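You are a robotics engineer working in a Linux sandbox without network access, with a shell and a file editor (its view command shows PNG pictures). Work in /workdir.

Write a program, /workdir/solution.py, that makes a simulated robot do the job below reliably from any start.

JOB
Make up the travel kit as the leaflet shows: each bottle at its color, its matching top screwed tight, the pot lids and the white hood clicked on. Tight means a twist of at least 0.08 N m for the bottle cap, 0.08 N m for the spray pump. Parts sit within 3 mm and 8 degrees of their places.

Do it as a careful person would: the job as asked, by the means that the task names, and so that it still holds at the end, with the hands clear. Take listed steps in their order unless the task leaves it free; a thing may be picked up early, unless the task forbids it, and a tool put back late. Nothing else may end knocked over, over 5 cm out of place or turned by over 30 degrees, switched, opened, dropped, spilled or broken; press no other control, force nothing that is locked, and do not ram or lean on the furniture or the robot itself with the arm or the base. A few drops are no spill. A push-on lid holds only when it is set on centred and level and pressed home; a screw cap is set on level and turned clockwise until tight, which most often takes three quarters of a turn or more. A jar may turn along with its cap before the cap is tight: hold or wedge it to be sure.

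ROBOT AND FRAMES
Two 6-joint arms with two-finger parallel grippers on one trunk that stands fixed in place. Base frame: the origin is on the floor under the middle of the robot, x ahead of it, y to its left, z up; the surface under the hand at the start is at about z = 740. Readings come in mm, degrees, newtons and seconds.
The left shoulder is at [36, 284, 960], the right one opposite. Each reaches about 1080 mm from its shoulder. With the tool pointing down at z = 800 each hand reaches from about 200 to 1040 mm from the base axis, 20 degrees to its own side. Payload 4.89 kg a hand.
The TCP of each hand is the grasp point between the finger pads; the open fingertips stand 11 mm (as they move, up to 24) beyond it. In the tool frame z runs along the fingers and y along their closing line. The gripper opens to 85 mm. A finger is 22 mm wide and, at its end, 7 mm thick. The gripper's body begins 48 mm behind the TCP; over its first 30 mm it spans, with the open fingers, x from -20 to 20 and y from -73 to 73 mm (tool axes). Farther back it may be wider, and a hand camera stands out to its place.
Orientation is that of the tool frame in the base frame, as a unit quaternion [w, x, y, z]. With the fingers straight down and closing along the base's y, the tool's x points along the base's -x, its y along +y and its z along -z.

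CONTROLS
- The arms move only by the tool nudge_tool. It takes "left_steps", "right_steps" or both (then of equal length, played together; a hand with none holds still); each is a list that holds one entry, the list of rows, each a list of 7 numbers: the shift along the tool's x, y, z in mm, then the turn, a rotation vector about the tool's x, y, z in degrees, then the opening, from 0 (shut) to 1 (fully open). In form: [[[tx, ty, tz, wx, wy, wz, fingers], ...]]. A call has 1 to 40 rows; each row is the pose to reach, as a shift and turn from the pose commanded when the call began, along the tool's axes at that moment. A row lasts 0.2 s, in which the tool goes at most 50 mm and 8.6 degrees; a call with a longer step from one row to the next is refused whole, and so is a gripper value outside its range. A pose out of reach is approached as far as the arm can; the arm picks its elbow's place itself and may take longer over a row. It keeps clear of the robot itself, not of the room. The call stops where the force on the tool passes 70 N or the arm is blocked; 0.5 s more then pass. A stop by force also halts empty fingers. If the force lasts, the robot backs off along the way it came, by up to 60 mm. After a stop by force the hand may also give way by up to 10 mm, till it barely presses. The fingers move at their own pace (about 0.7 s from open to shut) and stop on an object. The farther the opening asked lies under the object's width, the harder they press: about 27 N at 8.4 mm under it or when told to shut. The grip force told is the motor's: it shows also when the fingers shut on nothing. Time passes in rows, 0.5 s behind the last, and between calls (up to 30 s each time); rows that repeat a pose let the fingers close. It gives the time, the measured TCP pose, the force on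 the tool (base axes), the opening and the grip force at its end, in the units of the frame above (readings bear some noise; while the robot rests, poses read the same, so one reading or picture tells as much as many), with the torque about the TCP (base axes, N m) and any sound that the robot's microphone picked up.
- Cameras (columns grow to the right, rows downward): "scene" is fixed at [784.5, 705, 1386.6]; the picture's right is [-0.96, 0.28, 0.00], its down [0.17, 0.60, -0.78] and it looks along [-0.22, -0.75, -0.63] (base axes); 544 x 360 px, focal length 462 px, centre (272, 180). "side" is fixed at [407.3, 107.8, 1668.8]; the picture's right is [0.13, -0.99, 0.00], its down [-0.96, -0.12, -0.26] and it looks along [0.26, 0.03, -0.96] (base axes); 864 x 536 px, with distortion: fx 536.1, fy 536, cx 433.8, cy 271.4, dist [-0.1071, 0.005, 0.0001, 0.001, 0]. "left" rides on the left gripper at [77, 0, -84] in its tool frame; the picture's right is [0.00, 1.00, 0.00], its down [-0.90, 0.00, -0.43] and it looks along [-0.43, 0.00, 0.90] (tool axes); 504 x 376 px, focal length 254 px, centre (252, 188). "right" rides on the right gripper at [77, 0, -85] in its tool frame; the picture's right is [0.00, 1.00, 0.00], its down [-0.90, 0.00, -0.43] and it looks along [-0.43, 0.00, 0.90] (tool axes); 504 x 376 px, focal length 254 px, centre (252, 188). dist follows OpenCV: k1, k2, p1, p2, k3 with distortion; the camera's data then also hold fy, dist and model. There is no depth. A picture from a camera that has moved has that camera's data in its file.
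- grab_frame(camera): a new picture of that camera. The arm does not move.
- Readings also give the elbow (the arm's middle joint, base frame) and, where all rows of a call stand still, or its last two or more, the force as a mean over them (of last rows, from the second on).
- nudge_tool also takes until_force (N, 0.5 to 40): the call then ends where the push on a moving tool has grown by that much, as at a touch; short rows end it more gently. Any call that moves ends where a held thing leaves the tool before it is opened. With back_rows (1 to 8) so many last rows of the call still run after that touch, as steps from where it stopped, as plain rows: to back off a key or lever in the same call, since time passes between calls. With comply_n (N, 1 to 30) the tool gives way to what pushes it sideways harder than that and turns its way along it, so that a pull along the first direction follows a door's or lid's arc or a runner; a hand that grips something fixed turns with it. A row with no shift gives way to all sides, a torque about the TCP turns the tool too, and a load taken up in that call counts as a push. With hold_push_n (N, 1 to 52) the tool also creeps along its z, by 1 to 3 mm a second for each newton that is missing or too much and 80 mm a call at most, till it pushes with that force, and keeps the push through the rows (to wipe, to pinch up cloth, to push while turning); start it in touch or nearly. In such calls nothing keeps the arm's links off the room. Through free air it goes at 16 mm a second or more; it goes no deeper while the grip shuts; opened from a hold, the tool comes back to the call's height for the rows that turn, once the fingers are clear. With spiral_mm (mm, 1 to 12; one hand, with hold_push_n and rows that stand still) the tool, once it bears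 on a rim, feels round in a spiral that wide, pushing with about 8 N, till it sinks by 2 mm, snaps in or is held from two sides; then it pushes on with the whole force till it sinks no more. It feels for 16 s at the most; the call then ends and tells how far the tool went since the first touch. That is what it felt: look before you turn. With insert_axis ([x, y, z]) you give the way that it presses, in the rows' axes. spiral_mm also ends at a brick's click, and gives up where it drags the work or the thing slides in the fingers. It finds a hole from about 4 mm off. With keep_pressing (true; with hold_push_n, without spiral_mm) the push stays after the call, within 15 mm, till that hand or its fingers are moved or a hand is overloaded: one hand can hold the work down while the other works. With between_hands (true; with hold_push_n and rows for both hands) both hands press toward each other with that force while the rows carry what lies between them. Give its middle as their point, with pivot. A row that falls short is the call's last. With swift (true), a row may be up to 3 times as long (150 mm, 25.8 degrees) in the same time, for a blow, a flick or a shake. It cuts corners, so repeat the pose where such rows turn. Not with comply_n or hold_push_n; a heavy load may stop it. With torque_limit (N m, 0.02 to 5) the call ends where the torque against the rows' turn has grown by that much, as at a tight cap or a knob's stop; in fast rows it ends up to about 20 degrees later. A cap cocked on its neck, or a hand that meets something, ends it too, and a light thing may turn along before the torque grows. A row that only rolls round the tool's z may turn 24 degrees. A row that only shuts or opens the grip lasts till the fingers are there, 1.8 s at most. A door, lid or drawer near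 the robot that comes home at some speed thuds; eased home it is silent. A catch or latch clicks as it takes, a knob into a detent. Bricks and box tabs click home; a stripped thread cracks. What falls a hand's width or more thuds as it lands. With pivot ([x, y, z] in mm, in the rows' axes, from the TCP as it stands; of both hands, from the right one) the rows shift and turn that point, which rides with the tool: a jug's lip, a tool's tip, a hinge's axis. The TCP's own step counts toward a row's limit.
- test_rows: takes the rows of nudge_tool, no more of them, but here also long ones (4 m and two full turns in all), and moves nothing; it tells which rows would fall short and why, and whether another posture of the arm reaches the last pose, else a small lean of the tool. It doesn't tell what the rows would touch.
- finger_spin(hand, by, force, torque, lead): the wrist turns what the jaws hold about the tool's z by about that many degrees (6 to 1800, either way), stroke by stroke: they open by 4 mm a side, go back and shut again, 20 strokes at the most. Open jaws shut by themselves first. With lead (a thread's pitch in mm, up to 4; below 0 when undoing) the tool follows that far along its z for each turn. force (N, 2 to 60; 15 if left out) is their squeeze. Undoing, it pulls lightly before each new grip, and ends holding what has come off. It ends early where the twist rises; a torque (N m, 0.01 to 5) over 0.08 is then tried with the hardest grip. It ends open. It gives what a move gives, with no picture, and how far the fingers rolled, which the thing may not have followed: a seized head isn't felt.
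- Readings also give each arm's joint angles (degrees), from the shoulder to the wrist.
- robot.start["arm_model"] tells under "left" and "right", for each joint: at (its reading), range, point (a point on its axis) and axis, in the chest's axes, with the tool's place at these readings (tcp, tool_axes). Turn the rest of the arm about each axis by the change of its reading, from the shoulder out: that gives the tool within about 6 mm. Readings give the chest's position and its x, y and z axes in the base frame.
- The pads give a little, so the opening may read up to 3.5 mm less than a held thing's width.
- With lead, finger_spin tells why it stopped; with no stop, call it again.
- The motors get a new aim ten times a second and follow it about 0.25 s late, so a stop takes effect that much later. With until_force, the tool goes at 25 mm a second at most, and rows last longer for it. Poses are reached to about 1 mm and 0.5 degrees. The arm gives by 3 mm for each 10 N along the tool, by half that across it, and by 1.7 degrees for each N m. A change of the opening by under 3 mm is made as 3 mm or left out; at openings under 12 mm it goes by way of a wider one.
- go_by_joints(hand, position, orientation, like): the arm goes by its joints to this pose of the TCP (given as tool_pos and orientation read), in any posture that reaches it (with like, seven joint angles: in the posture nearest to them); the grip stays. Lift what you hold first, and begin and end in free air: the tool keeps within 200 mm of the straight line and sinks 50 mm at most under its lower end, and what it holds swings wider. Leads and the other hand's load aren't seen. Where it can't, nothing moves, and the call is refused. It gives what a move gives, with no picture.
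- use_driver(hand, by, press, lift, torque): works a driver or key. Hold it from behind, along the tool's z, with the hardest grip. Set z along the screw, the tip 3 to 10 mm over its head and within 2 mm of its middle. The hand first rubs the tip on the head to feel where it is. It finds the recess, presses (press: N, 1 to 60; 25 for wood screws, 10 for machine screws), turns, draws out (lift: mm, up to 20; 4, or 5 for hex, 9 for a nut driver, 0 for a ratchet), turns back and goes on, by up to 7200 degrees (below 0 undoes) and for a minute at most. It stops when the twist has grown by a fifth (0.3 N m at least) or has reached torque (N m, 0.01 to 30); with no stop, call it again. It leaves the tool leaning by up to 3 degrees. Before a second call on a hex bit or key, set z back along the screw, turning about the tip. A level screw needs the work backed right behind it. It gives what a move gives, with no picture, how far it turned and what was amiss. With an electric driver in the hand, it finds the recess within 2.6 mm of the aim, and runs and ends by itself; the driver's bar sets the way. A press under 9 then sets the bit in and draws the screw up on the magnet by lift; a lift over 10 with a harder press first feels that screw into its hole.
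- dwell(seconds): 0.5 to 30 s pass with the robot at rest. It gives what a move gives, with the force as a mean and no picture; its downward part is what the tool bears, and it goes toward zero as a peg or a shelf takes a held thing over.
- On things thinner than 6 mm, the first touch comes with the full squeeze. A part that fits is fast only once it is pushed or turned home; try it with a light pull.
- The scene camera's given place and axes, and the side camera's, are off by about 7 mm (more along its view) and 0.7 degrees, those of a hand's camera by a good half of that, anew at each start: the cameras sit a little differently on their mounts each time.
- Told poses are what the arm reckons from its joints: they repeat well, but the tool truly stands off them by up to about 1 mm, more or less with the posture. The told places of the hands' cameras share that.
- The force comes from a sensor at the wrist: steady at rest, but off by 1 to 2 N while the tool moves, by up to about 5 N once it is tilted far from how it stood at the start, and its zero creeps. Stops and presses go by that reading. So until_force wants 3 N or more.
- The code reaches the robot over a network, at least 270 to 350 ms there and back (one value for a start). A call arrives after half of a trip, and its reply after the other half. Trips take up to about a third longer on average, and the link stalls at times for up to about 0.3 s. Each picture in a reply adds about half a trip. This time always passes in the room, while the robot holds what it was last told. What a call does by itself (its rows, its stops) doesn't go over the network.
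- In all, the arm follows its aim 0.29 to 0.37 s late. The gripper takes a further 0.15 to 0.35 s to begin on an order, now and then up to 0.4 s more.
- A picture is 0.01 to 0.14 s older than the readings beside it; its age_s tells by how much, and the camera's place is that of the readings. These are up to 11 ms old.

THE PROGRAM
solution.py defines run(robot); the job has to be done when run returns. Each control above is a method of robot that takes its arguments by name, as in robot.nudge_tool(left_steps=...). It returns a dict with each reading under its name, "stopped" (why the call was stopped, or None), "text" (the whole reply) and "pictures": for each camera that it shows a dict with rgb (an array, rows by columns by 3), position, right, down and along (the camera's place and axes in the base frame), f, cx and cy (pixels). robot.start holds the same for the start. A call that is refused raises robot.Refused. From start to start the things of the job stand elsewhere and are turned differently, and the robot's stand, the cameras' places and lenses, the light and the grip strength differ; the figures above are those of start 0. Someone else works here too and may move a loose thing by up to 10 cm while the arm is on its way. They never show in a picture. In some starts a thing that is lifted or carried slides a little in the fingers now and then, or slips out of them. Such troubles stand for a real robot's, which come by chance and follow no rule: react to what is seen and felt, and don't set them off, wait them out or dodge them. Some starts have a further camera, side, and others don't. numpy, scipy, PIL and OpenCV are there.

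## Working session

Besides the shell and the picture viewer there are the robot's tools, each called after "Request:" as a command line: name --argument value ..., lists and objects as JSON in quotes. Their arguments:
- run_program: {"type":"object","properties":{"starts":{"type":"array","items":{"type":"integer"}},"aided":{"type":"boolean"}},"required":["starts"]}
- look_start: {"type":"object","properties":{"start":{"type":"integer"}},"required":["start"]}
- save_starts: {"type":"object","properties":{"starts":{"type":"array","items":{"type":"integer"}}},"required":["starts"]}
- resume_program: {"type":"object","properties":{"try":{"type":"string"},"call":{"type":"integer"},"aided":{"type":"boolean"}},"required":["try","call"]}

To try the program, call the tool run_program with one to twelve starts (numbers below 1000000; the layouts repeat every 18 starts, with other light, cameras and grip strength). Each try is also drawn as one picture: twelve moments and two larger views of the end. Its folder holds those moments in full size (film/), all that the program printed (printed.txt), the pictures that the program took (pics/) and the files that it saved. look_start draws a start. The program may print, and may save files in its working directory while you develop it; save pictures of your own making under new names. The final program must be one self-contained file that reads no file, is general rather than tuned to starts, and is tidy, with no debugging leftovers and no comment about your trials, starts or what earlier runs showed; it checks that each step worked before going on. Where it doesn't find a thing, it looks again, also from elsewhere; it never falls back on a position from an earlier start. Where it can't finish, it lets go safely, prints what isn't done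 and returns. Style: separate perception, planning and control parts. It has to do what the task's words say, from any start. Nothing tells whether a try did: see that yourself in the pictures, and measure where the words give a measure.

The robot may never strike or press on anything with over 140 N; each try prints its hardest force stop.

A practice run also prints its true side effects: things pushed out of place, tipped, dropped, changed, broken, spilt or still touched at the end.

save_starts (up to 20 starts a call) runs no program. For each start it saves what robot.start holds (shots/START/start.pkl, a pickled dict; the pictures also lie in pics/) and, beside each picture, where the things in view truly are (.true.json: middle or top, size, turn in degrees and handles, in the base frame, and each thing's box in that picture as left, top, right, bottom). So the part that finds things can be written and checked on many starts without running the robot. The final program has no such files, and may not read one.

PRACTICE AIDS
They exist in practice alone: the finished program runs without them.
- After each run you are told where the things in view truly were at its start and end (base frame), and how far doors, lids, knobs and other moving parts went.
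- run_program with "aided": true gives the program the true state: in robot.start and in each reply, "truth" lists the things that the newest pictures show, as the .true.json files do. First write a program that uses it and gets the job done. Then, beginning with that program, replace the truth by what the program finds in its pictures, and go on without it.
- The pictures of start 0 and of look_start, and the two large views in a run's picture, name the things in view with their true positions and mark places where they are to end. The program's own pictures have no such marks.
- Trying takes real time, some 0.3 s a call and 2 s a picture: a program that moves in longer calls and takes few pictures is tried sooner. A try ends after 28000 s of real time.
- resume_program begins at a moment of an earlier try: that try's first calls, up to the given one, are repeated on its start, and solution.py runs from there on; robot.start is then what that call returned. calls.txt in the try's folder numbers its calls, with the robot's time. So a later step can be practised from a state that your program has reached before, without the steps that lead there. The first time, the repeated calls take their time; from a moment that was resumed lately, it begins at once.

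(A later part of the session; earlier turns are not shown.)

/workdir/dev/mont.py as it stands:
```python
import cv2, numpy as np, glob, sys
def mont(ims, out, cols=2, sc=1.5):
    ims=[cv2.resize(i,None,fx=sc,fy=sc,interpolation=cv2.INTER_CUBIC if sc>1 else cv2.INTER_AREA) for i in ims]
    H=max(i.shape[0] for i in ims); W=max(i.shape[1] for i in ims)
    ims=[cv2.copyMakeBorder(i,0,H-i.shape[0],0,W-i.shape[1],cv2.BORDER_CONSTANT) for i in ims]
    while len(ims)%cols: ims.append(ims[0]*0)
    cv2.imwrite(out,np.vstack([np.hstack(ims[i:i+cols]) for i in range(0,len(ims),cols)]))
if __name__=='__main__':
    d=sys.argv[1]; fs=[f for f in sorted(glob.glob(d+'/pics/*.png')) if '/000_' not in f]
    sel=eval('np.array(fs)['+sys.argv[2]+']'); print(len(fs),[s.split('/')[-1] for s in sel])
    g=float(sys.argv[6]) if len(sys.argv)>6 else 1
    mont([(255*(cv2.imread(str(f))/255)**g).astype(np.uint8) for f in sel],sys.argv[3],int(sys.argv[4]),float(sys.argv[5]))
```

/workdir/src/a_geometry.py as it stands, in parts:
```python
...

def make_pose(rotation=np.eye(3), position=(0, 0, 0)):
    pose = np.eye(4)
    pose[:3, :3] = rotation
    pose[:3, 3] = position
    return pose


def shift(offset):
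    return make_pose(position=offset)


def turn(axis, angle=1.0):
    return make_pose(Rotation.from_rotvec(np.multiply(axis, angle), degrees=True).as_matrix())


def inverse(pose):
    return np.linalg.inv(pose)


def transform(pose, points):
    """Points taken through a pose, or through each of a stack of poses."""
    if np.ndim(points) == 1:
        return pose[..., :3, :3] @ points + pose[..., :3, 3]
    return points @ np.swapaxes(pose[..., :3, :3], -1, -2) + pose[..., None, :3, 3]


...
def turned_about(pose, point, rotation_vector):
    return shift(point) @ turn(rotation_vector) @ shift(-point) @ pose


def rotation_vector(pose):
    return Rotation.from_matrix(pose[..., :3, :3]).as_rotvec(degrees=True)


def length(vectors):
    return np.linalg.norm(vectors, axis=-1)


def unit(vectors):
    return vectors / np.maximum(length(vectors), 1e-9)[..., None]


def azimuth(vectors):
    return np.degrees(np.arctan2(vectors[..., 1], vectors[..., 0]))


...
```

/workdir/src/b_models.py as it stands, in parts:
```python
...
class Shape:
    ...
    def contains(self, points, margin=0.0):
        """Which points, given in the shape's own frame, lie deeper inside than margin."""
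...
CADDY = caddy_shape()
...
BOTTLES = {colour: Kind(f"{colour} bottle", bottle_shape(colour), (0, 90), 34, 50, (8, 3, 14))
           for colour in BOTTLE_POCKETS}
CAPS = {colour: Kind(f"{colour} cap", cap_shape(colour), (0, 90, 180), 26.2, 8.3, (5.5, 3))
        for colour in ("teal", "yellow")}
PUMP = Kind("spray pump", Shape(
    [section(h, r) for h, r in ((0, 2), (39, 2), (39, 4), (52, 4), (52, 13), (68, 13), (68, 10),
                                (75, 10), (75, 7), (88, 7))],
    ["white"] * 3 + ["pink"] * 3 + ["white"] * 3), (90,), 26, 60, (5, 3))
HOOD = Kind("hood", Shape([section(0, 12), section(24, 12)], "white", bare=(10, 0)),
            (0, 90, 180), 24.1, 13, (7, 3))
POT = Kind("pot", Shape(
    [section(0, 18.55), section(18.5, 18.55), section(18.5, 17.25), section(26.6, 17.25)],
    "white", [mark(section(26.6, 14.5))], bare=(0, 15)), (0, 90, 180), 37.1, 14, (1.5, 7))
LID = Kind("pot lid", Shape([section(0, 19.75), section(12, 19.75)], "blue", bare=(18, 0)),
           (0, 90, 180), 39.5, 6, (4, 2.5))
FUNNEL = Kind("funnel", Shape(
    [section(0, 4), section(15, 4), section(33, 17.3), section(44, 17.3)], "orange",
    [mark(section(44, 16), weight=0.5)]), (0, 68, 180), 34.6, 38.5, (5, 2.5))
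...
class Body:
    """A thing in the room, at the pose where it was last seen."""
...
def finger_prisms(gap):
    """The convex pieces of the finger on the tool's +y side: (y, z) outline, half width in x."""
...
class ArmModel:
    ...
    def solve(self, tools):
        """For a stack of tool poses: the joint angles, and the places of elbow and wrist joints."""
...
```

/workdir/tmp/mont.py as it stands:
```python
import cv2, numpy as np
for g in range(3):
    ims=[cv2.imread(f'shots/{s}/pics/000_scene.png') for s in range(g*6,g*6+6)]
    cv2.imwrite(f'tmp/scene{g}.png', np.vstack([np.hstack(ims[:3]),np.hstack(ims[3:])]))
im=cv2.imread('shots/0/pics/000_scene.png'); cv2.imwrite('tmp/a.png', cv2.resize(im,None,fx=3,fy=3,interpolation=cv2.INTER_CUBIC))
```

View /workdir/tmp/a.png

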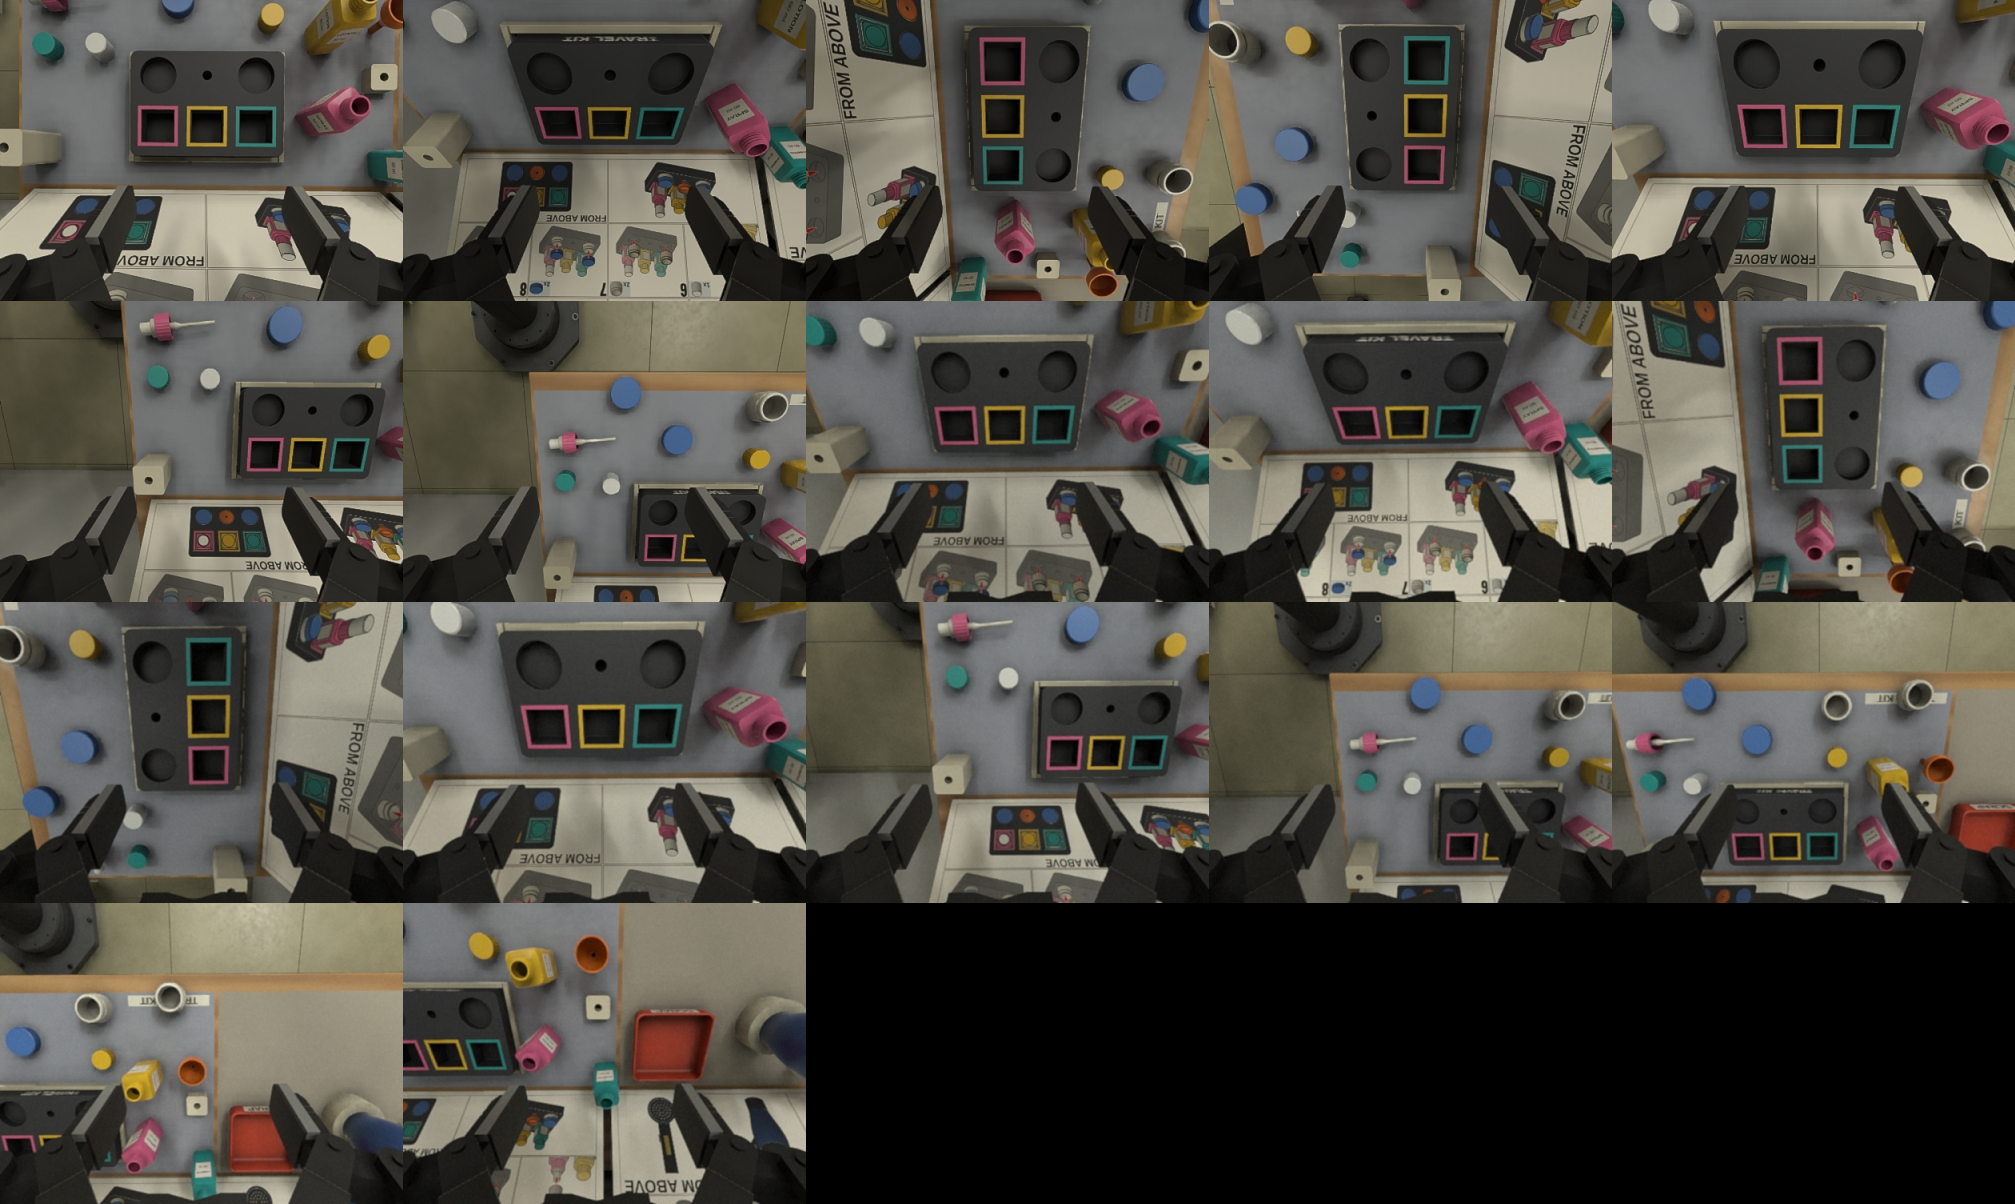

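Request:
run_program --starts '[20,21,22,23,24,25,26,27,28,29]' --aided true

```text
start 20: the program ran to its end; ended at 93 s after 42 calls; force stops 0; side effects: none; picture: runs/011_start20/film.png
truly, at the start (base frame, mm): square shampoo bottle middle [744.0, 256.0, 779.0], turned -21.0 degrees; square lotion bottle middle [830.0, 202.0, 779.0], turned 17.0 degrees; square spray bottle middle [778.0, 142.0, 779.0], turned -154.0 degrees; little pot middle [664.0, 285.0, 753.0], turned 44.0 degrees; little pot middle [647.0, 208.0, 753.0], turned -155.0 degrees; little funnel middle [775.0, 315.0, 762.0], turned 123.0 degrees; bottle cap middle [620.0, 140.0, 748.0], turned 116.0 degrees; bottle cap middle [462.0, 78.0, 748.0], turned 150.0 degrees; spray pump middle [554.0, 206.0, 753.0], turned 141.0 degrees; pump hood middle [623.0, -62.0, 752.0], turned 165.0 degrees; pot lid middle [549.0, 119.0, 746.0], turned 122.0 degrees; pot lid middle [529.0, 32.0, 746.0], turned -110.0 degrees; kit caddy middle [684.0, 64.0, 754.0], turned -135.0 degrees; travel kit leaflet middle [823.0, -75.0, 873.0], turned -135.0 degrees; filter cap middle [983.0, 378.0, 884.0], turned -70.0 degrees; lint basket middle [983.0, 378.0, 883.0], turned -135.0 degrees
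truly, at the end (base frame, mm): square shampoo bottle middle [744.0, 256.0, 779.0], turned -21.0 degrees; square lotion bottle middle [830.0, 202.0, 779.0], turned 17.0 degrees; square spray bottle middle [778.0, 142.0, 779.0], turned -154.0 degrees; little pot middle [664.0, 285.0, 753.0], turned 44.0 degrees; little pot middle [647.0, 208.0, 753.0], turned -155.0 degrees; little funnel middle [775.0, 315.0, 762.0], turned 123.0 degrees; bottle cap middle [620.0, 140.0, 748.0], turned 116.0 degrees; bottle cap middle [462.0, 78.0, 748.0], turned 150.0 degrees; spray pump middle [554.0, 206.0, 753.0], turned 141.0 degrees; pump hood middle [623.0, -62.0, 752.0], turned 165.0 degrees; pot lid middle [549.0, 119.0, 746.0], turned 122.0 degrees; pot lid middle [529.0, 32.0, 746.0], turned -110.0 degrees
r 0.0 r 0.0 r 0.0 r 0.0 r 0.0 s 0.0 s 0.0 s 0.0 s 2.4 s 2.4 
l 0.5 l 0.0 l 0.0 l 0.0 l 0.0 s 0.0 s 0.0 s 0.0 s 0.0 s 0.0

start 21: the program ran to its end; ended at 92 s after 41 calls; force stops 0; side effects: none; picture: runs/011_start21/film.png
truly, at the start (base frame, mm): square shampoo bottle middle [831.0, 3.0, 779.0], turned -140.0 degrees; square lotion bottle middle [670.0, 67.0, 779.0], turned -152.0 degrees; square spray bottle middle [751.0, -31.0, 779.0], turned -143.0 degrees; little pot middle [598.0, 2.0, 753.0], turned -132.0 degrees; little pot middle [565.0, 59.0, 753.0], turned 168.0 degrees; little funnel middle [786.0, 162.0, 762.0], turned 66.0 degrees; bottle cap middle [506.0, -5.0, 748.0], turned 90.0 degrees; bottle cap middle [590.0, -228.0, 748.0], turned -33.0 degrees; spray pump middle [544.0, -288.0, 788.0], turned -135.0 degrees; pump hood middle [526.0, -216.0, 752.0], turned -142.0 degrees; pot lid middle [532.0, -61.0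, 746.0], turned 45.0 degrees; pot lid middle [474.0, -145.0, 746.0], turned 111.0 degrees; travel kit leaflet middle [788.0, -252.0, 873.0], turned -135.0 degrees; kit caddy middle [648.0, -112.0, 754.0], turned -135.0 degrees
truly, at the end (base frame, mm): square shampoo bottle middle [831.0, 3.0, 779.0], turned -140.0 degrees; square lotion bottle middle [670.0, 67.0, 779.0], turned -152.0 degrees; square spray bottle middle [751.0, -31.0, 779.0], turned -143.0 degrees; little pot middle [598.0, 2.0, 753.0], turned -132.0 degrees; little pot middle [565.0, 59.0, 753.0], turned 168.0 degrees; little funnel middle [786.0, 162.0, 762.0], turned 66.0 degrees; bottle cap middle [506.0, -5.0, 748.0], turned 90.0 degrees; bottle cap middle [590.0, -228.0, 748.0], turned -33.0 degrees; spray pump middle [544.0, -288.0, 788.0], turned -135.0 degrees; pump hood middle [526.0, -216.0, 752.0], turned -142.0 degrees; pot lid middle [532.0, -61.0, 746.0], turned 45.0 degrees; pot lid middle [474.0, -145.0, 746.0], turned 111.0 degrees
r 0.0 r 0.0 r 0.0 r 0.0 r 0.0 s 0.0 s 0.0 s 0.0 s 0.0 s 0.0 
l 1.7 l 0.0 l 0.0 l 0.0 l 0.0 s 0.0 s 0.0 s 0.0 s 0.0 s 0.8

start 22: the program crashed; ended at 0 s after 0 calls; force stops 0; side effects: none; picture: runs/011_start22/film.png
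truly, at the start (base frame, mm): square shampoo bottle middle [745.0, 85.0, 779.0], turned -107.0 degrees; square lotion bottle middle [627.0, 91.0, 779.0], turned -110.0 degrees; square spray bottle middle [697.0, 13.0, 779.0], turned 63.0 degrees; little pot middle [628.0, 179.0, 753.0], turned -46.0 degrees; little pot middle [547.0, 138.0, 753.0], turned 178.0 degrees; little funnel middle [688.0, 243.0, 762.0], turned -145.0 degrees; bottle cap middle [426.0, -15.0, 748.0], turned -42.0 degrees; bottle cap middle [499.0, 41.0, 748.0], turned 65.0 degrees; spray pump middle [506.0, -185.0, 753.0], turned -164.0 degrees; pump hood middle [445.0, -160.0, 752.0], turned -2.0 degrees; pot lid middle [355.0, -48.0, 746.0], turned 146.0 degrees; pot lid middle [444.0, -85.0, 746.0], turned -47.0 degrees; filter cap middle [877.0, 272.0, 884.0], turned -70.0 degrees; lint basket middle [877.0, 272.0, 883.0], turned -135.0 degrees; blow-dryer body middle [925.0, 289.0, 813.0], turned -70.0 degrees; travel kit leaflet middle [717.0, -181.0, 873.0], turned -135.0 degrees
truly, at the end (base frame, mm): square shampoo bottle middle [745.0, 85.0, 779.0], turned -107.0 degrees; square lotion bottle middle [627.0, 91.0, 779.0], turned -110.0 degrees; square spray bottle middle [697.0, 13.0, 779.0], turned 63.0 degrees; little pot middle [628.0, 179.0, 753.0], turned -46.0 degrees; little pot middle [547.0, 138.0, 753.0], turned 178.0 degrees; little funnel middle [688.0, 243.0, 762.0], turned -145.0 degrees; bottle cap middle [426.0, -15.0, 748.0], turned -42.0 degrees; bottle cap middle [499.0, 41.0, 748.0], turned 65.0 degrees; spray pump middle [506.0, -185.0, 753.0], turned -164.0 degrees; pump hood middle [445.0, -160.0, 752.0], turned -2.0 degrees; pot lid middle [355.0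, -48.0, 746.0], turned 146.0 degrees; pot lid middle [444.0, -85.0, 746.0], turned -47.0 degrees; filter cap middle [877.0, 272.0, 884.0], turned -70.0 degrees; lint basket middle [877.0, 272.0, 883.0], turned -135.0 degrees; blow-dryer body middle [925.0, 289.0, 813.0], turned -70.0 degrees; travel kit leaflet middle [717.0, -181.0, 873.0], turned -135.0 degrees
Traceback (most recent call last):
  File "solution.py", line 649, in run
    T=robot.start['truth']; c=[t for t in T if t['name']=='kit caddy'][0]
                              ~~~~~~~~~~~~~~~~~~~~~~~~~~~~~~~~~~~~~~~~^^^
IndexError: list index out of range

start 23: the program ran to its end; ended at 90 s after 41 calls; force stops 0; side effects: none; picture: runs/011_start23/film.png
truly, at the start (base frame, mm): square shampoo bottle middle [776.0, 138.0, 779.0], turned -131.0 degrees; square lotion bottle middle [641.0, 148.0, 779.0], turned 178.0 degrees; square spray bottle middle [689.0, 86.0, 779.0], turned -140.0 degrees; little pot middle [578.0, 292.0, 753.0], turned 126.0 degrees; little pot middle [587.0, 190.0, 753.0], turned 75.0 degrees; little funnel middle [715.0, 173.0, 762.0], turned -25.0 degrees; bottle cap middle [346.0, -2.0, 748.0], turned -14.0 degrees; bottle cap middle [486.0, 119.0, 748.0], turned -60.0 degrees; spray pump middle [473.0, -146.0, 788.0], turned -135.0 degrees; pump hood middle [538.0, -109.0, 752.0], turned -129.0 degrees; pot lid middle [408.0, 52.0, 746.0], turned -159.0 degrees; pot lid middle [454.0, -46.0, 746.0], turned -139.0 degrees; travel kit leaflet middle [717.0, -110.0, 873.0], turned -135.0 degrees; filter cap middle [877.0, 342.0, 884.0], turned -70.0 degrees; lint basket middle [877.0, 342.0, 883.0], turned -135.0 degrees; kit caddy middle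 [578.0, 29.0, 754.0], turned -135.0 degrees
truly, at the end (base frame, mm): square shampoo bottle middle [776.0, 138.0, 779.0], turned -131.0 degrees; square lotion bottle middle [641.0, 148.0, 779.0], turned 178.0 degrees; square spray bottle middle [689.0, 86.0, 779.0], turned -140.0 degrees; little pot middle [578.0, 292.0, 753.0], turned 126.0 degrees; little pot middle [587.0, 190.0, 753.0], turned 75.0 degrees; little funnel middle [715.0, 173.0, 762.0], turned -25.0 degrees; bottle cap middle [346.0, -2.0, 748.0], turned -14.0 degrees; bottle cap middle [486.0, 119.0, 748.0], turned -60.0 degrees; spray pump middle [473.0, -146.0, 788.0], turned -135.0 degrees; pump hood middle [538.0, -109.0, 752.0], turned -129.0 degrees; pot lid middle [408.0, 52.0, 746.0], turned -159.0 degrees; pot lid middle [454.0, -46.0, 746.0], turned -139.0 degrees
r 0.0 r 0.0 r 0.0 r 0.0 r 0.0 s 0.0 s 0.0 s 0.0 s 0.5 s 0.5 
l 0.0 l 0.0 l 0.0 l 0.0 l 0.0 s 0.0 s 0.0 s 0.0 s 0.0 s 0.0

start 24: the program ran to its end; ended at 97 s after 41 calls; force stops 0; side effects: none; picture: runs/011_start24/film.png
truly, at the start (base frame, mm): square shampoo bottle middle [892.0, 65.0, 779.0], turned -135.0 degrees; square lotion bottle middle [779.0, 71.0, 779.0], turned -128.0 degrees; square spray bottle middle [830.0, 34.0, 779.0], turned 119.0 degrees; little pot middle [732.0, 185.0, 753.0], turned -27.0 degrees; little pot middle [671.0, 110.0, 753.0], turned 72.0 degrees; little funnel middle [804.0, 210.0, 762.0], turned -108.0 degrees; bottle cap middle [598.0, 89.0, 748.0], turned -159.0 degrees; bottle cap middle [624.0, 25.0, 748.0], turned -4.0 degrees; spray pump middle [614.0, -217.0, 788.0], turned -135.0 degrees; pump hood middle [587.0, -45.0, 752.0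], turned 104.0 degrees; pot lid middle [519.0, -11.0, 746.0], turned 75.0 degrees; pot lid middle [539.0, -116.0, 746.0], turned -169.0 degrees; travel kit leaflet middle [858.0, -181.0, 873.0], turned -135.0 degrees; kit caddy middle [719.0, -42.0, 754.0], turned -135.0 degrees; filter cap middle [1018.0, 272.0, 884.0], turned -70.0 degrees
truly, at the end (base frame, mm): square shampoo bottle middle [892.0, 65.0, 779.0], turned -135.0 degrees; square lotion bottle middle [779.0, 71.0, 779.0], turned -128.0 degrees; square spray bottle middle [830.0, 34.0, 779.0], turned 119.0 degrees; little pot middle [732.0, 185.0, 753.0], turned -27.0 degrees; little pot middle [671.0, 110.0, 753.0], turned 72.0 degrees; little funnel middle [804.0, 210.0, 762.0], turned -108.0 degrees; bottle cap middle [598.0, 89.0, 748.0], turned -159.0 degrees; bottle cap middle [624.0, 25.0, 748.0], turned -4.0 degrees; spray pump middle [614.0, -217.0, 788.0], turned -135.0 degrees; pump hood middle [587.0, -45.0, 752.0], turned 104.0 degrees; pot lid middle [519.0, -11.0, 746.0], turned 75.0 degrees; pot lid middle [539.0, -116.0, 746.0], turned -169.0 degrees
r 0.0 r 0.0 r 0.0 r 0.0 r 0.0 s 0.0 s 0.0 s 0.0 s 1.5 s 2.4 
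l 1.7 l 0.0 l 0.0 l 0.0 l 0.0 s 0.0 s 0.0 s 0.0 s 0.0 s 0.8

start 25: the program ran to its end; ended at 94 s after 41 calls; force stops 0; side effects: none; picture: runs/011_start25/film.png
truly, at the start (base frame, mm): square shampoo bottle middle [839.0, 30.0, 779.0], turned -119.0 degrees; square lotion bottle middle [759.0, 20.0, 779.0], turned -126.0 degrees; square spray bottle middle [805.0, -35.0, 779.0], turned -131.0 degrees; little pot middle [661.0, 86.0, 753.0], turned 180.0 degrees; little pot middle [614.0, 14.0, 753.0], turned -71.0 degrees; little funnel middle [779.0, 214.0, 762.0], turned 12.0 degrees; bottle cap middle [563.0, -158.0, 748.0], turned -132.0 degrees; bottle cap middle [541.0, 43.0, 748.0], turned 92.0 degrees; spray pump middle [579.0, -252.0, 788.0], turned -135.0 degrees; pump hood middle [538.0, -200.0, 752.0], turned -139.0 degrees; pot lid middle [516.0, -107.0, 746.0], turned 66.0 degrees; pot lid middle [446.0, -41.0, 746.0], turned -13.0 degrees; travel kit leaflet middle [823.0, -216.0, 873.0], turned -135.0 degrees; filter cap middle [983.0, 236.0, 884.0], turned -70.0 degrees; lint basket middle [983.0, 236.0, 883.0], turned -135.0 degrees; kit caddy middle [684.0, -77.0, 754.0], turned -135.0 degrees
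truly, at the end (base frame, mm): square shampoo bottle middle [839.0, 30.0, 779.0], turned -119.0 degrees; square lotion bottle middle [759.0, 20.0, 779.0], turned -126.0 degrees; square spray bottle middle [805.0, -35.0, 779.0], turned -131.0 degrees; little pot middle [661.0, 86.0, 753.0], turned 180.0 degrees; little pot middle [614.0, 14.0, 753.0], turned -71.0 degrees; little funnel middle [779.0, 214.0, 762.0], turned 12.0 degrees; bottle cap middle [563.0, -158.0, 748.0], turned -132.0 degrees; bottle cap middle [541.0, 43.0, 748.0], turned 92.0 degrees; spray pump middle [579.0, -252.0, 788.0], turned -135.0 degrees; pump hood middle [538.0, -200.0, 752.0], turned -139.0 degrees; pot lid middle [516.0, -107.0, 746.0], turned 66.0 degrees; pot lid middle [446.0, -41.0, 746.0], turned -13.0 degrees
r 0.0 r 0.0 r 0.0 r 0.0 r 0.0 s 0.0 s 0.0 s 0.0 s 0.5 s 1.0 
l 1.7 l 0.0 l 0.0 l 0.0 l 0.0 s 0.0 s 0.0 s 0.0 s 0.0 s 0.8

start 26: the program ran to its end; ended at 91 s after 41 calls; force stops 0; side effects: none; picture: runs/011_start26/film.png
truly, at the start (base frame, mm): square shampoo bottle middle [840.0, 112.0, 779.0], turned -151.0 degrees; square lotion bottle middle [776.0, 42.0, 779.0], turned -171.0 degrees; square spray bottle middle [858.0, -53.0, 779.0], turned -134.0 degrees; little pot middle [764.0, 124.0, 753.0], turned -146.0 degrees; little pot middle [660.0, 31.0, 753.0], turned 64.0 degrees; little funnel middle [693.0, 96.0, 762.0], turned 154.0 degrees; bottle cap middle [454.0, -112.0, 748.0], turned -50.0 degrees; bottle cap middle [870.0, 14.0, 748.0], turned 99.0 degrees; spray pump middle [597.0, -27.0, 753.0], turned 141.0 degrees; pump hood middle [631.0, -199.0, 752.0], turned 15.0 degrees; pot lid middle [527.0,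 -64.0, 746.0], turned 65.0 degrees; pot lid middle [506.0, -140.0, 746.0], turned 71.0 degrees; kit caddy middle [719.0, -112.0, 754.0], turned -135.0 degrees; travel kit leaflet middle [858.0, -252.0, 873.0], turned -135.0 degrees
truly, at the end (base frame, mm): square shampoo bottle middle [840.0, 112.0, 779.0], turned -151.0 degrees; square lotion bottle middle [776.0, 42.0, 779.0], turned -171.0 degrees; square spray bottle middle [858.0, -53.0, 779.0], turned -134.0 degrees; little pot middle [764.0, 124.0, 753.0], turned -146.0 degrees; little pot middle [660.0, 31.0, 753.0], turned 64.0 degrees; little funnel middle [693.0, 96.0, 762.0], turned 154.0 degrees; bottle cap middle [454.0, -112.0, 748.0], turned -50.0 degrees; bottle cap middle [870.0, 14.0, 748.0], turned 99.0 degrees; spray pump middle [597.0, -27.0, 753.0], turned 141.0 degrees; pump hood middle [631.0, -199.0, 752.0], turned 15.0 degrees; pot lid middle [527.0, -64.0, 746.0], turned 65.0 degrees; pot lid middle [506.0, -140.0, 746.0], turned 71.0 degrees
r 0.0 r 0.0 r 0.0 r 0.0 r 0.0 s 0.0 s 0.0 s 0.0 s 0.5 s 1.5 
l 1.7 l 0.0 l 0.0 l 0.0 l 0.0 s 0.8 s 0.0 s 0.0 s 0.0 s 0.8

start 27: the program ran to its end; ended at 90 s after 41 calls; force stops 0; side effects: none; picture: runs/011_start27/film.png
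truly, at the start (base frame, mm): square shampoo bottle middle [838.0, 136.0, 779.0], turned -131.0 degrees; square lotion bottle middle [787.0, 103.0, 779.0], turned -140.0 degrees; square spray bottle middle [817.0, 56.0, 779.0], turned -127.0 degrees; little pot middle [677.0, 130.0, 753.0], turned -179.0 degrees; little pot middle [592.0, 161.0, 753.0], turned -69.0 degrees; little funnel middle [741.0, 200.0, 762.0], turned 155.0 degrees; bottle cap middle [540.0, 14.0, 748.0], turned -73.0 degrees; bottle cap middle [504.0, 52.0, 748.0], turned 17.0 degrees; spray pump middle [566.0, -62.0, 753.0], turned 179.0 degrees; pump hood middle [617.0, -121.0, 752.0], turned -148.0 degrees; pot lid middle [582.0, 70.0, 746.0], turned -170.0 degrees; pot lid middle [450.0, -16.0, 746.0], turned 23.0 degrees; travel kit leaflet middle [813.0, -140.0, 873.0], turned -136.0 degrees; kit caddy middle [684.0, -6.0, 754.0], turned -135.0 degrees; filter cap middle [983.0, 307.0, 884.0], turned -70.0 degrees; scrap tray middle [912.0, 194.0, 753.0], turned -135.0 degrees
truly, at the end (base frame, mm): square shampoo bottle middle [838.0, 136.0, 779.0], turned -131.0 degrees; square lotion bottle middle [787.0, 103.0, 779.0], turned -140.0 degrees; square spray bottle middle [817.0, 56.0, 779.0], turned -127.0 degrees; little pot middle [677.0, 130.0, 753.0], turned -179.0 degrees; little pot middle [592.0, 161.0, 753.0], turned -69.0 degrees; little funnel middle [741.0, 200.0, 762.0], turned 155.0 degrees; bottle cap middle [540.0, 14.0, 748.0], turned -73.0 degrees; bottle cap middle [504.0, 52.0, 748.0], turned 17.0 degrees; spray pump middle [566.0, -62.0, 753.0], turned 179.0 degrees; pump hood middle [617.0, -121.0, 752.0], turned -148.0 degrees; pot lid middle [582.0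, 70.0, 746.0], turned -170.0 degrees; pot lid middle [450.0, -16.0, 746.0], turned 23.0 degrees
r 0.0 r 0.0 r 0.0 r 0.0 r 0.0 s 0.0 s 0.0 s 0.0 s 1.5 s 2.0 
l 0.9 l 0.0 l 0.0 l 0.0 l 0.0 s 0.0 s 0.0 s 0.0 s 0.0 s 0.0

start 28: the program ran to its end; ended at 93 s after 41 calls; force stops 0; side effects: none; picture: runs/011_start28/film.png
truly, at the start (base frame, mm): square shampoo bottle middle [764.0, 51.0, 779.0], turned 66.0 degrees; square lotion bottle middle [556.0, 40.0, 779.0], turned -52.0 degrees; square spray bottle middle [691.0, 35.0, 779.0], turned 47.0 degrees; little pot middle [639.0, 100.0, 753.0], turned -158.0 degrees; little pot middle [588.0, 144.0, 753.0], turned -33.0 degrees; little funnel middle [758.0, 180.0, 762.0], turned 162.0 degrees; bottle cap middle [489.0, -123.0, 748.0], turned -86.0 degrees; bottle cap middle [507.0, -42.0, 748.0], turned 178.0 degrees; spray pump middle [502.0, -188.0, 753.0], turned -134.0 degrees; pump hood middle [545.0, -187.0, 752.0], turned -126.0 degrees; pot lid middle [461.0, 22.0, 746.0], turned 84.0 degrees; pot lid middle [406.0, -107.0, 746.0], turned 88.0 degrees; travel kit leaflet middle [748.0, -225.0, 873.0], turned -135.0 degrees; kit caddy middle [613.0, -77.0, 754.0], turned -135.0 degrees; filter cap middle [912.0, 236.0, 884.0], turned -70.0 degrees; lint basket middle [912.0, 236.0, 883.0], turned -135.0 degrees
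truly, at the end (base frame, mm): square shampoo bottle middle [764.0, 51.0, 779.0], turned 66.0 degrees; square lotion bottle middle [556.0, 40.0, 779.0], turned -52.0 degrees; square spray bottle middle [691.0, 35.0, 779.0], turned 47.0 degrees; little pot middle [639.0, 100.0, 753.0], turned -158.0 degrees; little pot middle [588.0, 144.0, 753.0], turned -33.0 degrees; little funnel middle [758.0, 180.0, 762.0], turned 162.0 degrees; bottle cap middle [489.0, -123.0, 748.0], turned -86.0 degrees; bottle cap middle [507.0, -42.0, 748.0], turned 178.0 degrees; spray pump middle [502.0, -188.0, 753.0], turned -134.0 degrees; pump hood middle [545.0, -187.0, 752.0], turned -126.0 degrees; pot lid middle [461.0, 22.0, 746.0], turned 84.0 degrees; pot lid middle [406.0, -107.0, 746.0], turned 88.0 degrees
r 0.0 r 0.0 r 0.0 r 0.0 r 0.0 s 0.0 s 0.0 s 0.0 s 0.0 s 0.0 
l 0.9 l 0.0 l 0.0 l 0.0 l 0.0 s 0.0 s 0.0 s 0.0 s 0.0 s 0.0

start 29: the program ran to its end; ended at 93 s after 41 calls; force stops 0; side effects: none; picture: runs/011_start29/film.png
truly, at the start (base frame, mm): square shampoo bottle middle [864.0, -21.0, 779.0], turned -120.0 degrees; square lotion bottle middle [732.0, 47.0, 779.0], turned -72.0 degrees; square spray bottle middle [768.0, -16.0, 779.0], turned -104.0 degrees; little pot middle [681.0, 83.0, 753.0], turned 35.0 degrees; little pot middle [653.0, -6.0, 753.0], turned 154.0 degrees; little funnel middle [792.0, 123.0, 762.0], turned -167.0 degrees; bottle cap middle [481.0, -110.0, 748.0], turned 151.0 degrees; bottle cap middle [531.0, -220.0, 748.0], turned 78.0 degrees; spray pump middle [579.0, -323.0, 788.0], turned -135.0 degrees; pump hood middle [645.0, -286.0, 752.0], turned -136.0 degrees; pot lid middle [527.0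, -70.0, 746.0], turned -94.0 degrees; pot lid middle [463.0, -184.0, 746.0], turned -148.0 degrees; travel kit leaflet middle [823.0, -287.0, 873.0], turned -135.0 degrees; kit caddy middle [684.0, -148.0, 754.0], turned -135.0 degrees
truly, at the end (base frame, mm): square shampoo bottle middle [864.0, -21.0, 779.0], turned -120.0 degrees; square lotion bottle middle [732.0, 47.0, 779.0], turned -72.0 degrees; square spray bottle middle [768.0, -16.0, 779.0], turned -104.0 degrees; little pot middle [681.0, 83.0, 753.0], turned 35.0 degrees; little pot middle [653.0, -6.0, 753.0], turned 154.0 degrees; little funnel middle [792.0, 123.0, 762.0], turned -167.0 degrees; bottle cap middle [481.0, -110.0, 748.0], turned 151.0 degrees; bottle cap middle [531.0, -220.0, 748.0], turned 78.0 degrees; spray pump middle [579.0, -323.0, 788.0], turned -135.0 degrees; pump hood middle [645.0, -286.0, 752.0], turned -136.0 degrees; pot lid middle [527.0, -70.0, 746.0], turned -94.0 degrees; pot lid middle [463.0, -184.0, 746.0], turned -148.0 degrees
r 0.0 r 0.0 r 0.0 r 0.0 r 0.0 s 0.0 s 0.0 s 0.0 s 0.0 s 0.5 
l 1.7 l 0.0 l 0.0 l 0.0 l 0.0 s 0.8 s 0.0 s 0.0 s 0.0 s 0.8
```

```bash
cd /workdir && cat > src/c1_perception.py <<'E'

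# ======================================================================================
# Perception: pictures, and fitting shapes to their edges
# ======================================================================================


@dataclass
class Mount:
    """How a camera truly sits, relative to its told place."""
    correction: np.ndarray = field(default_factory=lambda: np.eye(4))


class View:
    """One picture with its camera."""

    OPPONENTS = np.array([[0.3, 0.45, 0.25], [0.9, -0.9, 0], [0.45, 0.45, -0.9]], np.float32)

    def __init__(self, picture, mount=None, tool=None, gap=None):
        self.rgb = cv2.GaussianBlur(np.asarray(picture["rgb"], np.float32), (0, 0), 0.7)
        axes = np.column_stack([picture["right"], picture["down"], picture["along"]])
        self.told = make_pose(Rotation.from_matrix(axes).as_matrix(), picture["position"])
        self.focal = picture["f"]
        self.centre = np.array([picture["cx"], picture["cy"]]) - 0.5
        self.radial = picture.get("dist", (0, 0))[:2]
        self.mount, self.tool, self.gap = mount or Mount(), tool, gap

    @property
    def pose(self):
        return self.told @ self.mount.correction

    def to_camera(self, points):
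        return (points - self.pose[:3, 3]) @ self.pose[:3, :3]

    def project(self, points):
        local = self.to_camera(points)
        flat = np.clip(local[..., :2] / np.maximum(local[..., 2:], 1), -4, 4)
        if self.radial[0]:
            r2 = np.minimum(np.sum(flat ** 2, axis=-1, keepdims=True), 2)
            flat = flat * (1 + self.radial[0] * r2 + self.radial[1] * r2 ** 2)
        return flat * self.focal + self.centre

    @cached_property
    def clear(self):
        """The pixels that are not behind the fingers or on the picture's border."""
        hidden = np.zeros(self.rgb.shape[:2], np.uint8)
        if self.tool is not None:
            for (outline, half), side in itertools.product(finger_prisms(self.gap), (1, -1)):
                corners = np.array([(x, side * y, z) for y, z in outline for x in (-half, half)])
                pixels = self.project(transform(self.tool, corners)).astype(np.int32)
                cv2.fillConvexPoly(hidden, cv2.convexHull(pixels), 1)
            hidden[-25:] = 1
        hidden[[0, -1]] = hidden[:, [0, -1]] = 1
        return cv2.dilate(hidden, np.ones((5, 5), np.uint8)) == 0

    def cells(self, pixels):
        height, width = self.rgb.shape[:2]
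        cells = (pixels + 0.5).astype(int)
        return np.clip(cells[..., 1], 0, height - 1), np.clip(cells[..., 0], 0, width - 1)

    def shows(self, points):
        return self.clear[self.cells(self.project(points))]

    @cached_property
    def gradients(self):
        """Slopes of brightness and colour along columns and rows, in units of a faint edge."""
        planes = self.rgb @ self.OPPONENTS.T
        slopes = [cv2.Sobel(planes, cv2.CV_32F, dx, 1 - dx) / 8 for dx in (1, 0)]
        grain = np.median(np.hypot(length(slopes[0]), length(slopes[1])))
        faint = max(2 * grain, 0.02 * np.percentile(planes[..., 0], 70))
        return [slope / faint for slope in slopes]

    def edges_near(self, pixels, normals, reach):
        """Along each normal: the offsets at which edges cross it, and how distinct they are."""
        steps = np.arange(-np.ceil(reach) - 1, np.ceil(reach) + 2)
        tangents = normals[:, ::-1] * (-1, 1)
        across = along = 0
        for side in (-1.0, 0.0, 1.0):
            spots = (pixels + side * tangents)[:, None] + steps[:, None] * normals[:, None]
            gx, gy = (cv2.remap(slope, spots.astype(np.float32), None, cv2.INTER_CUBIC)
                      for slope in self.gradients)
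            across += (gx * normals[:, None, :1] + gy * normals[:, None, 1:]) / 3
            along += (gx * tangents[:, None, :1] + gy * tangents[:, None, 1:]) / 3
        size = length(across)
        before, here, after = size[:, :-2], size[:, 1:-1], size[:, 2:]
        peak = (here >= before) & (here > after)
        offsets = steps[1:-1] + peak * (before - after) / (2 * (before + after - 2 * here) - 1e-9)
        net = np.maximum(here - 1.2 * length(along)[:, 1:-1], 0)
        return offsets, peak * net ** 2 / (net ** 2 + 1.5)


def in_sight(points, eye, bodies):
    """Which points the eye sees past these bodies."""
    free = np.ones(len(points), bool)
    rays = unit(eye - points)
    for body in bodies:
        depth = np.sum((body.centre - points) * rays, axis=1)
        miss = length(points + depth[:, None] * rays - body.centre)
        near = np.flatnonzero(free & (miss < body.shape.radius) & (depth > -body.shape.radius))
        if len(near):
            first = np.maximum(depth[near] - body.shape.radius, 1.2)
            runs = first[:, None] + np.linspace(0, 2 * body.shape.radius, 32)
            spots = points[near, None] + runs[..., None] * rays[near, None]
            free[near] = ~body.shape.contains(transform(inverse(body.pose), spots), 0.6).any(1)
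    return free


def facing_edges(body, eye):
    """The body's edges as they show from eye: points, directions and weights."""
    points, directions, normals_a, normals_b, weights = body.shape.edges
    rays = transform(inverse(body.pose), eye) - points
    front_a, front_b = np.sum(normals_a * rays, 1) > 0, np.sum(normals_b * rays, 1) > 0
    weights = np.where(front_a != front_b, 1.0, weights * front_a)
    keep = weights > 0
    return transform(body.pose, points[keep]), directions[keep] @ body.pose[:3, :3].T, weights[keep]


class Trace:
    """A body's visible edge points in one view, with the picture's edges found near them."""

    def __init__(self, body, view, others, reach):
        points, directions, weights = facing_edges(body, view.pose[:3, 3])
        keep = view.shows(points)
        keep[keep] = in_sight(points[keep], view.pose[:3, 3], [body, *others])
        self.share = weights[keep].sum() / weights.sum()
        points, directions = points[keep], directions[keep]
        self.view, self.points = view, transform(inverse(body.pose), points)
        self.scale = view.focal / length(body.centre - view.pose[:3, 3])
        self.reach = max(reach * self.scale, 1.5)
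        self.pixels = view.project(points)
        run = view.project(points + directions) - self.pixels
        self.normals = unit(run)[:, ::-1] * (-1, 1)
        self.weights = weights[keep] * np.minimum(length(run), 1)
        if len(points):
            self.offsets, self.strengths = view.edges_near(self.pixels, self.normals, self.reach)

    def match(self, pose, width):
        """How far each point is from its likeliest edge, and how much that is trusted."""
        now = np.sum((self.view.project(transform(pose, self.points)) - self.pixels)
                     * self.normals, axis=1)
        misses = self.offsets - now[:, None]
        odds = self.strengths * np.exp(-0.5 * (misses / width) ** 2)
        total = odds.sum(axis=1)
        miss = np.sum(odds ** 2 * misses, axis=1) / (np.sum(odds ** 2, axis=1) + 1e-12)
        return miss, self.weights * total / (total + 0.3)

    def slopes(self, pose, pivot):
        """How the points move along their normals with a twist of the body, and of the camera."""
        points = transform(pose, self.points)
        local = self.view.to_camera(points)
        pull = np.c_[self.normals, -np.sum(self.normals * local[:, :2], 1) / local[:, 2]]
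        pull *= self.view.focal / local[:, 2:]
        world = pull @ self.view.pose[:3, :3].T
        return (np.c_[world, np.radians(np.cross(points - pivot, world))],
                -np.c_[pull, np.radians(np.cross(local, pull))])

    def agreement(self):
        """The share of the edge points that lie on an edge of the picture."""
        width = max(1.0, 0.7 * self.scale)
        hits = np.max(self.strengths * np.exp(-0.5 * (self.offsets / width) ** 2), axis=1)
        return hits @ self.weights / self.weights.sum()


def trace_all(body, views, others, reach):
    traces = (Trace(body, view, others, reach) for view in views)
    return [trace for trace in traces if trace.share > 0.2]


def fit_pose(body, views, spread, others=(), axes=np.eye(3), reaches=(5, 3, 1.5), mount=None):
    """A copy of the body, moved onto the edges of the views.

    spread tells how far it may shift along and turn about the axes. With a mount given, that
    camera's place on its hand is corrected along with the pose.
    """
    fitted = Body(body.shape, body.pose, body.kind)
    basis = np.kron(np.eye(2), axes)
    prior = 1 / np.r_[spread, (4, 4, 4, 0.4, 0.4, 0.4) if mount else ()] ** 2
    moved = np.zeros(len(prior))
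    for reach in reaches:
        traces = trace_all(fitted, views, others, reach)
        for narrowing in (0.6, 0.45, 0.35):
            normal, pull = np.diag(prior), -prior * moved
            for trace in traces:
                miss, trust = trace.match(fitted.pose, max(narrowing * trace.reach, 0.7))
                of_body, of_camera = trace.slopes(fitted.pose, fitted.centre)
                slopes = np.c_[of_body @ basis, of_camera][:, :len(prior)]
                normal += slopes.T @ (slopes * trust[:, None])
                pull += slopes.T @ (miss * trust)
            step = np.linalg.solve(normal, pull)
            moved += step
            twist = basis @ step[:6]
            fitted.pose = shift(twist[:3]) @ turned_about(fitted.pose, fitted.centre, twist[3:])
            if mount:
                mount.correction = mount.correction @ shift(step[6:9]) @ turn(step[9:])
    return fitted


def edge_agreement(body, views, others=()):
    """How well the body's edges agree with the views, and how many views' worth of it is seen."""
    traces = trace_all(body, views, others, 1.5)
    seen = sum(trace.share for trace in traces)
    return sum(trace.share * trace.agreement() for trace in traces) / max(seen, 1e-9), seen

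E
cat > dev/lib.py <<'E'
import sys,glob,pickle,time
sys.path.insert(0,'/workdir/dev')
exec(compile(''.join(open(f).read() for f in sorted(glob.glob('/workdir/src/*.py'))),'ALL','exec'))
from mont import mont
np.set_printoptions(suppress=True,precision=2,linewidth=200)
def load(n):
    d=pickle.load(open(glob.glob(f'/workdir/runs/01[01]_start{n}/data.pkl')[0],'rb'))
    mounts={'left':Mount(),'right':Mount()}; V=[]
    T={}
    for v in d['views']:
        w=View(v['picture'],mounts[v['side']],v['tool'],v['gap']); w.side=v['side']; w.tag=v['tag']; V.append(w)
        for t in v['truth']: T[(t['name'],tuple(t['centre']))]=t
    return d['start'],V,mounts,list(T.values())
STARTS=[18,19,20,21,23,24,25,26,27,28,29]
def true_caddy(T):
    c=[t for t in T if t['name']=='kit caddy'][0]; return Body(CADDY,shift((*c['centre'][:2],740))@turn(Z,c['yaw']))
NAMES={'square shampoo bottle':[BOTTLES['teal']],'square lotion bottle':[BOTTLES['yellow']],'square spray bottle':[BOTTLES['pink']],'little pot':[POT],'little funnel':[FUNNEL],'bottle cap':list(CAPS.values()),'spray pump':[PUMP],'pump hood':[HOOD],'pot lid':[LID]}
def true_body(t,k=None):
    k=k or NAMES[t['name']][0]
    return Body(k.shape,shift(t['centre'])@turn(Z,t['yaw'])@turn(X,-t['tilt'])@shift(-k.shape.middle),k)
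def overlay(v,bodies,box=None,sc=4,g=.7,others=()):
    im=cv2.resize((255*(np.clip(v.rgb[...,::-1],0,255)/255)**g).astype(np.uint8),None,fx=sc,fy=sc,interpolation=cv2.INTER_CUBIC)
    for b in bodies:
        t=Trace(b,v,[o for o in list(bodies)+list(others) if o is not b],1.5)
        for q,w in zip(t.pixels,t.weights): cv2.circle(im,tuple(((q+.5)*sc-.5).round().astype(int).tolist()),1,(0,255,0) if w>.5 else (0,0,255),-1)
    if box is not None:
        c=v.project(box[0]); r=int(box[1]*v.focal/length(box[0]-v.pose[:3,3])*sc)
        im=cv2.getRectSubPix(im,(2*r,2*r),tuple(((c+.5)*sc).tolist())); im=cv2.resize(im,(box[2],box[2]),interpolation=cv2.INTER_AREA)
    return im
E
cat > /tmp/t2.py <<'E'
exec(open('/workdir/dev/lib.py').read())
out={}
for n in STARTS:
    st,V,M,T=load(n); c0=true_caddy(T)
    for h in M:
        t0=time.time(); vs=[v for v in V if v.side==h and v.tag=='cal']
        c=fit_pose(c0,vs,(5,5,5,.01,.01,2),reaches=(14,10,7,4,2,1.5),mount=M[h])
        m=M[h].correction
        print(n,h[0],(c.pose[:3,3]-c0.pose[:3,3]),'%.2f'%(azimuth(c.pose[:3,0])+135),m[:3,3],rotation_vector(m),np.array([edge_agreement(c,[v])[0] for v in vs]),'%.1fs'%(time.time()-t0))
        out[n,h]=(m,c.pose)
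pickle.dump(out,open('/workdir/tmp/cal.pkl','wb'))
E
python3 /tmp/t2.py
```

```text
18 l [-0.56  0.65 -0.28] 0.16 [ 0.3  -0.65 -3.02] [ 0.23 -0.14  0.24] [0.75 0.72 0.69 0.73 0.72] 0.3s
18 r [-0.44  0.88  0.1 ] -0.11 [-2.41  5.64 -4.58] [ 0.3  -0.1   0.65] [0.84 0.77 0.72 0.8  0.78] 0.3s
19 l [-0.64  0.59 -0.82] -0.14 [ 1.71  3.19 -0.37] [0.12 0.22 0.61] [0.77 0.75 0.76 0.76 0.76] 0.3s
19 r [0.25 0.68 0.3 ] -0.40 [-3.02  1.82  1.91] [ 0.2  -0.59 -0.03] [0.79 0.76 0.75 0.77 0.78] 0.3s
20 l [ 0.01  1.02 -0.27] 0.22 [-1.86  2.15  2.39] [ 0.02  0.1  -0.17] [0.78 0.74 0.71 0.77 0.72] 0.3s
20 r [ 0.4   0.13 -0.12] 0.15 [-5.76 -0.62  3.17] [ 0.55 -0.32  0.24] [0.79 0.75 0.73 0.77 0.77] 0.3s
21 l [ 0.06 -0.34  0.07] -0.14 [-3.06  0.87 -1.14] [-0.35 -0.28  0.39] [0.71 0.77 0.72 0.74 0.68] 0.3s
21 r [ 1.01 -1.38  0.58] 0.13 [-1.15 -0.43 -7.34] [ 0.39  0.26 -0.35] [0.76 0.69 0.7  0.71 0.72] 0.3s
23 l [-0.57  0.87 -0.47] -0.45 [ 3.38  1.53 -2.34] [0.12 0.09 0.2 ] [0.77 0.69 0.72 0.71 0.72] 0.3s
23 r [-0.2   0.76  0.99] -0.85 [ 4.07  0.29 -1.05] [ 0.49 -0.38  0.57] [0.77 0.71 0.7  0.75 0.78] 0.3s
24 l [-0.33  2.37 -1.45] -0.58 [-1.07  0.72 -1.73] [-0.69 -0.54  0.51] [0.71 0.67 0.66 0.74 0.62] 0.3s
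24 r [-0.41  1.51 -0.49] -0.45 [ 3.63 -0.53 -3.33] [ 0.33 -0.07  0.07] [0.77 0.71 0.72 0.75 0.7 ] 0.3s
25 l [-0.69  0.18 -0.39] 0.19 [-0.4   0.15  0.48] [ 0.1  -0.38  0.26] [0.76 0.75 0.73 0.75 0.69] 0.3s
25 r [-1.7  -0.24  0.16] 0.16 [1.91 4.14 0.06] [0.75 0.39 0.15] [0.78 0.69 0.72 0.72 0.71] 0.3s
26 l [-0.3   0.12 -0.67] 0.05 [-1.9  -4.98  0.03] [ 0.38 -0.27 -0.23] [0.79 0.78 0.75 0.76 0.78] 0.3s
26 r [-0.14  0.09 -0.85] 0.14 [-0.93  1.65 -9.51] [-0.07  0.27 -0.51] [0.81 0.76 0.76 0.77 0.78] 0.3s
27 l [ 0.27  0.23 -0.96] -0.39 [  1.47   0.26 -12.24] [ 0.63 -0.21  0.44] [0.76 0.72 0.77 0.73 0.75] 0.3s
27 r [ 0.8  -0.37 -0.23] -0.41 [-3.61 -1.95  5.65] [-0.02 -0.03  0.26] [0.73 0.64 0.69 0.71 0.68] 0.3s
28 l [-1.44 -0.09 -0.91] -0.28 [-6.59 -0.53 -3.89] [ 0.07  0.1  -0.05] [0.75 0.73 0.73 0.74 0.79] 0.3s
28 r [-0.25  0.71  0.01] -0.50 [ 3.15 -0.95  4.79] [-0.49 -0.32  0.06] [0.75 0.72 0.7  0.71 0.73] 0.3s
29 l [-1.26  0.89 -1.51] -0.47 [ 2.33  5.76 -1.94] [ 0.16  0.   -0.18] [0.82 0.77 0.8  0.78 0.8 ] 0.3s
29 r [-1.4   0.77  0.07] -0.32 [  0.81   3.   -11.24] [ 0.61 -0.05  0.13] [0.8  0.74 0.73 0.76 0.78] 0.3s
```

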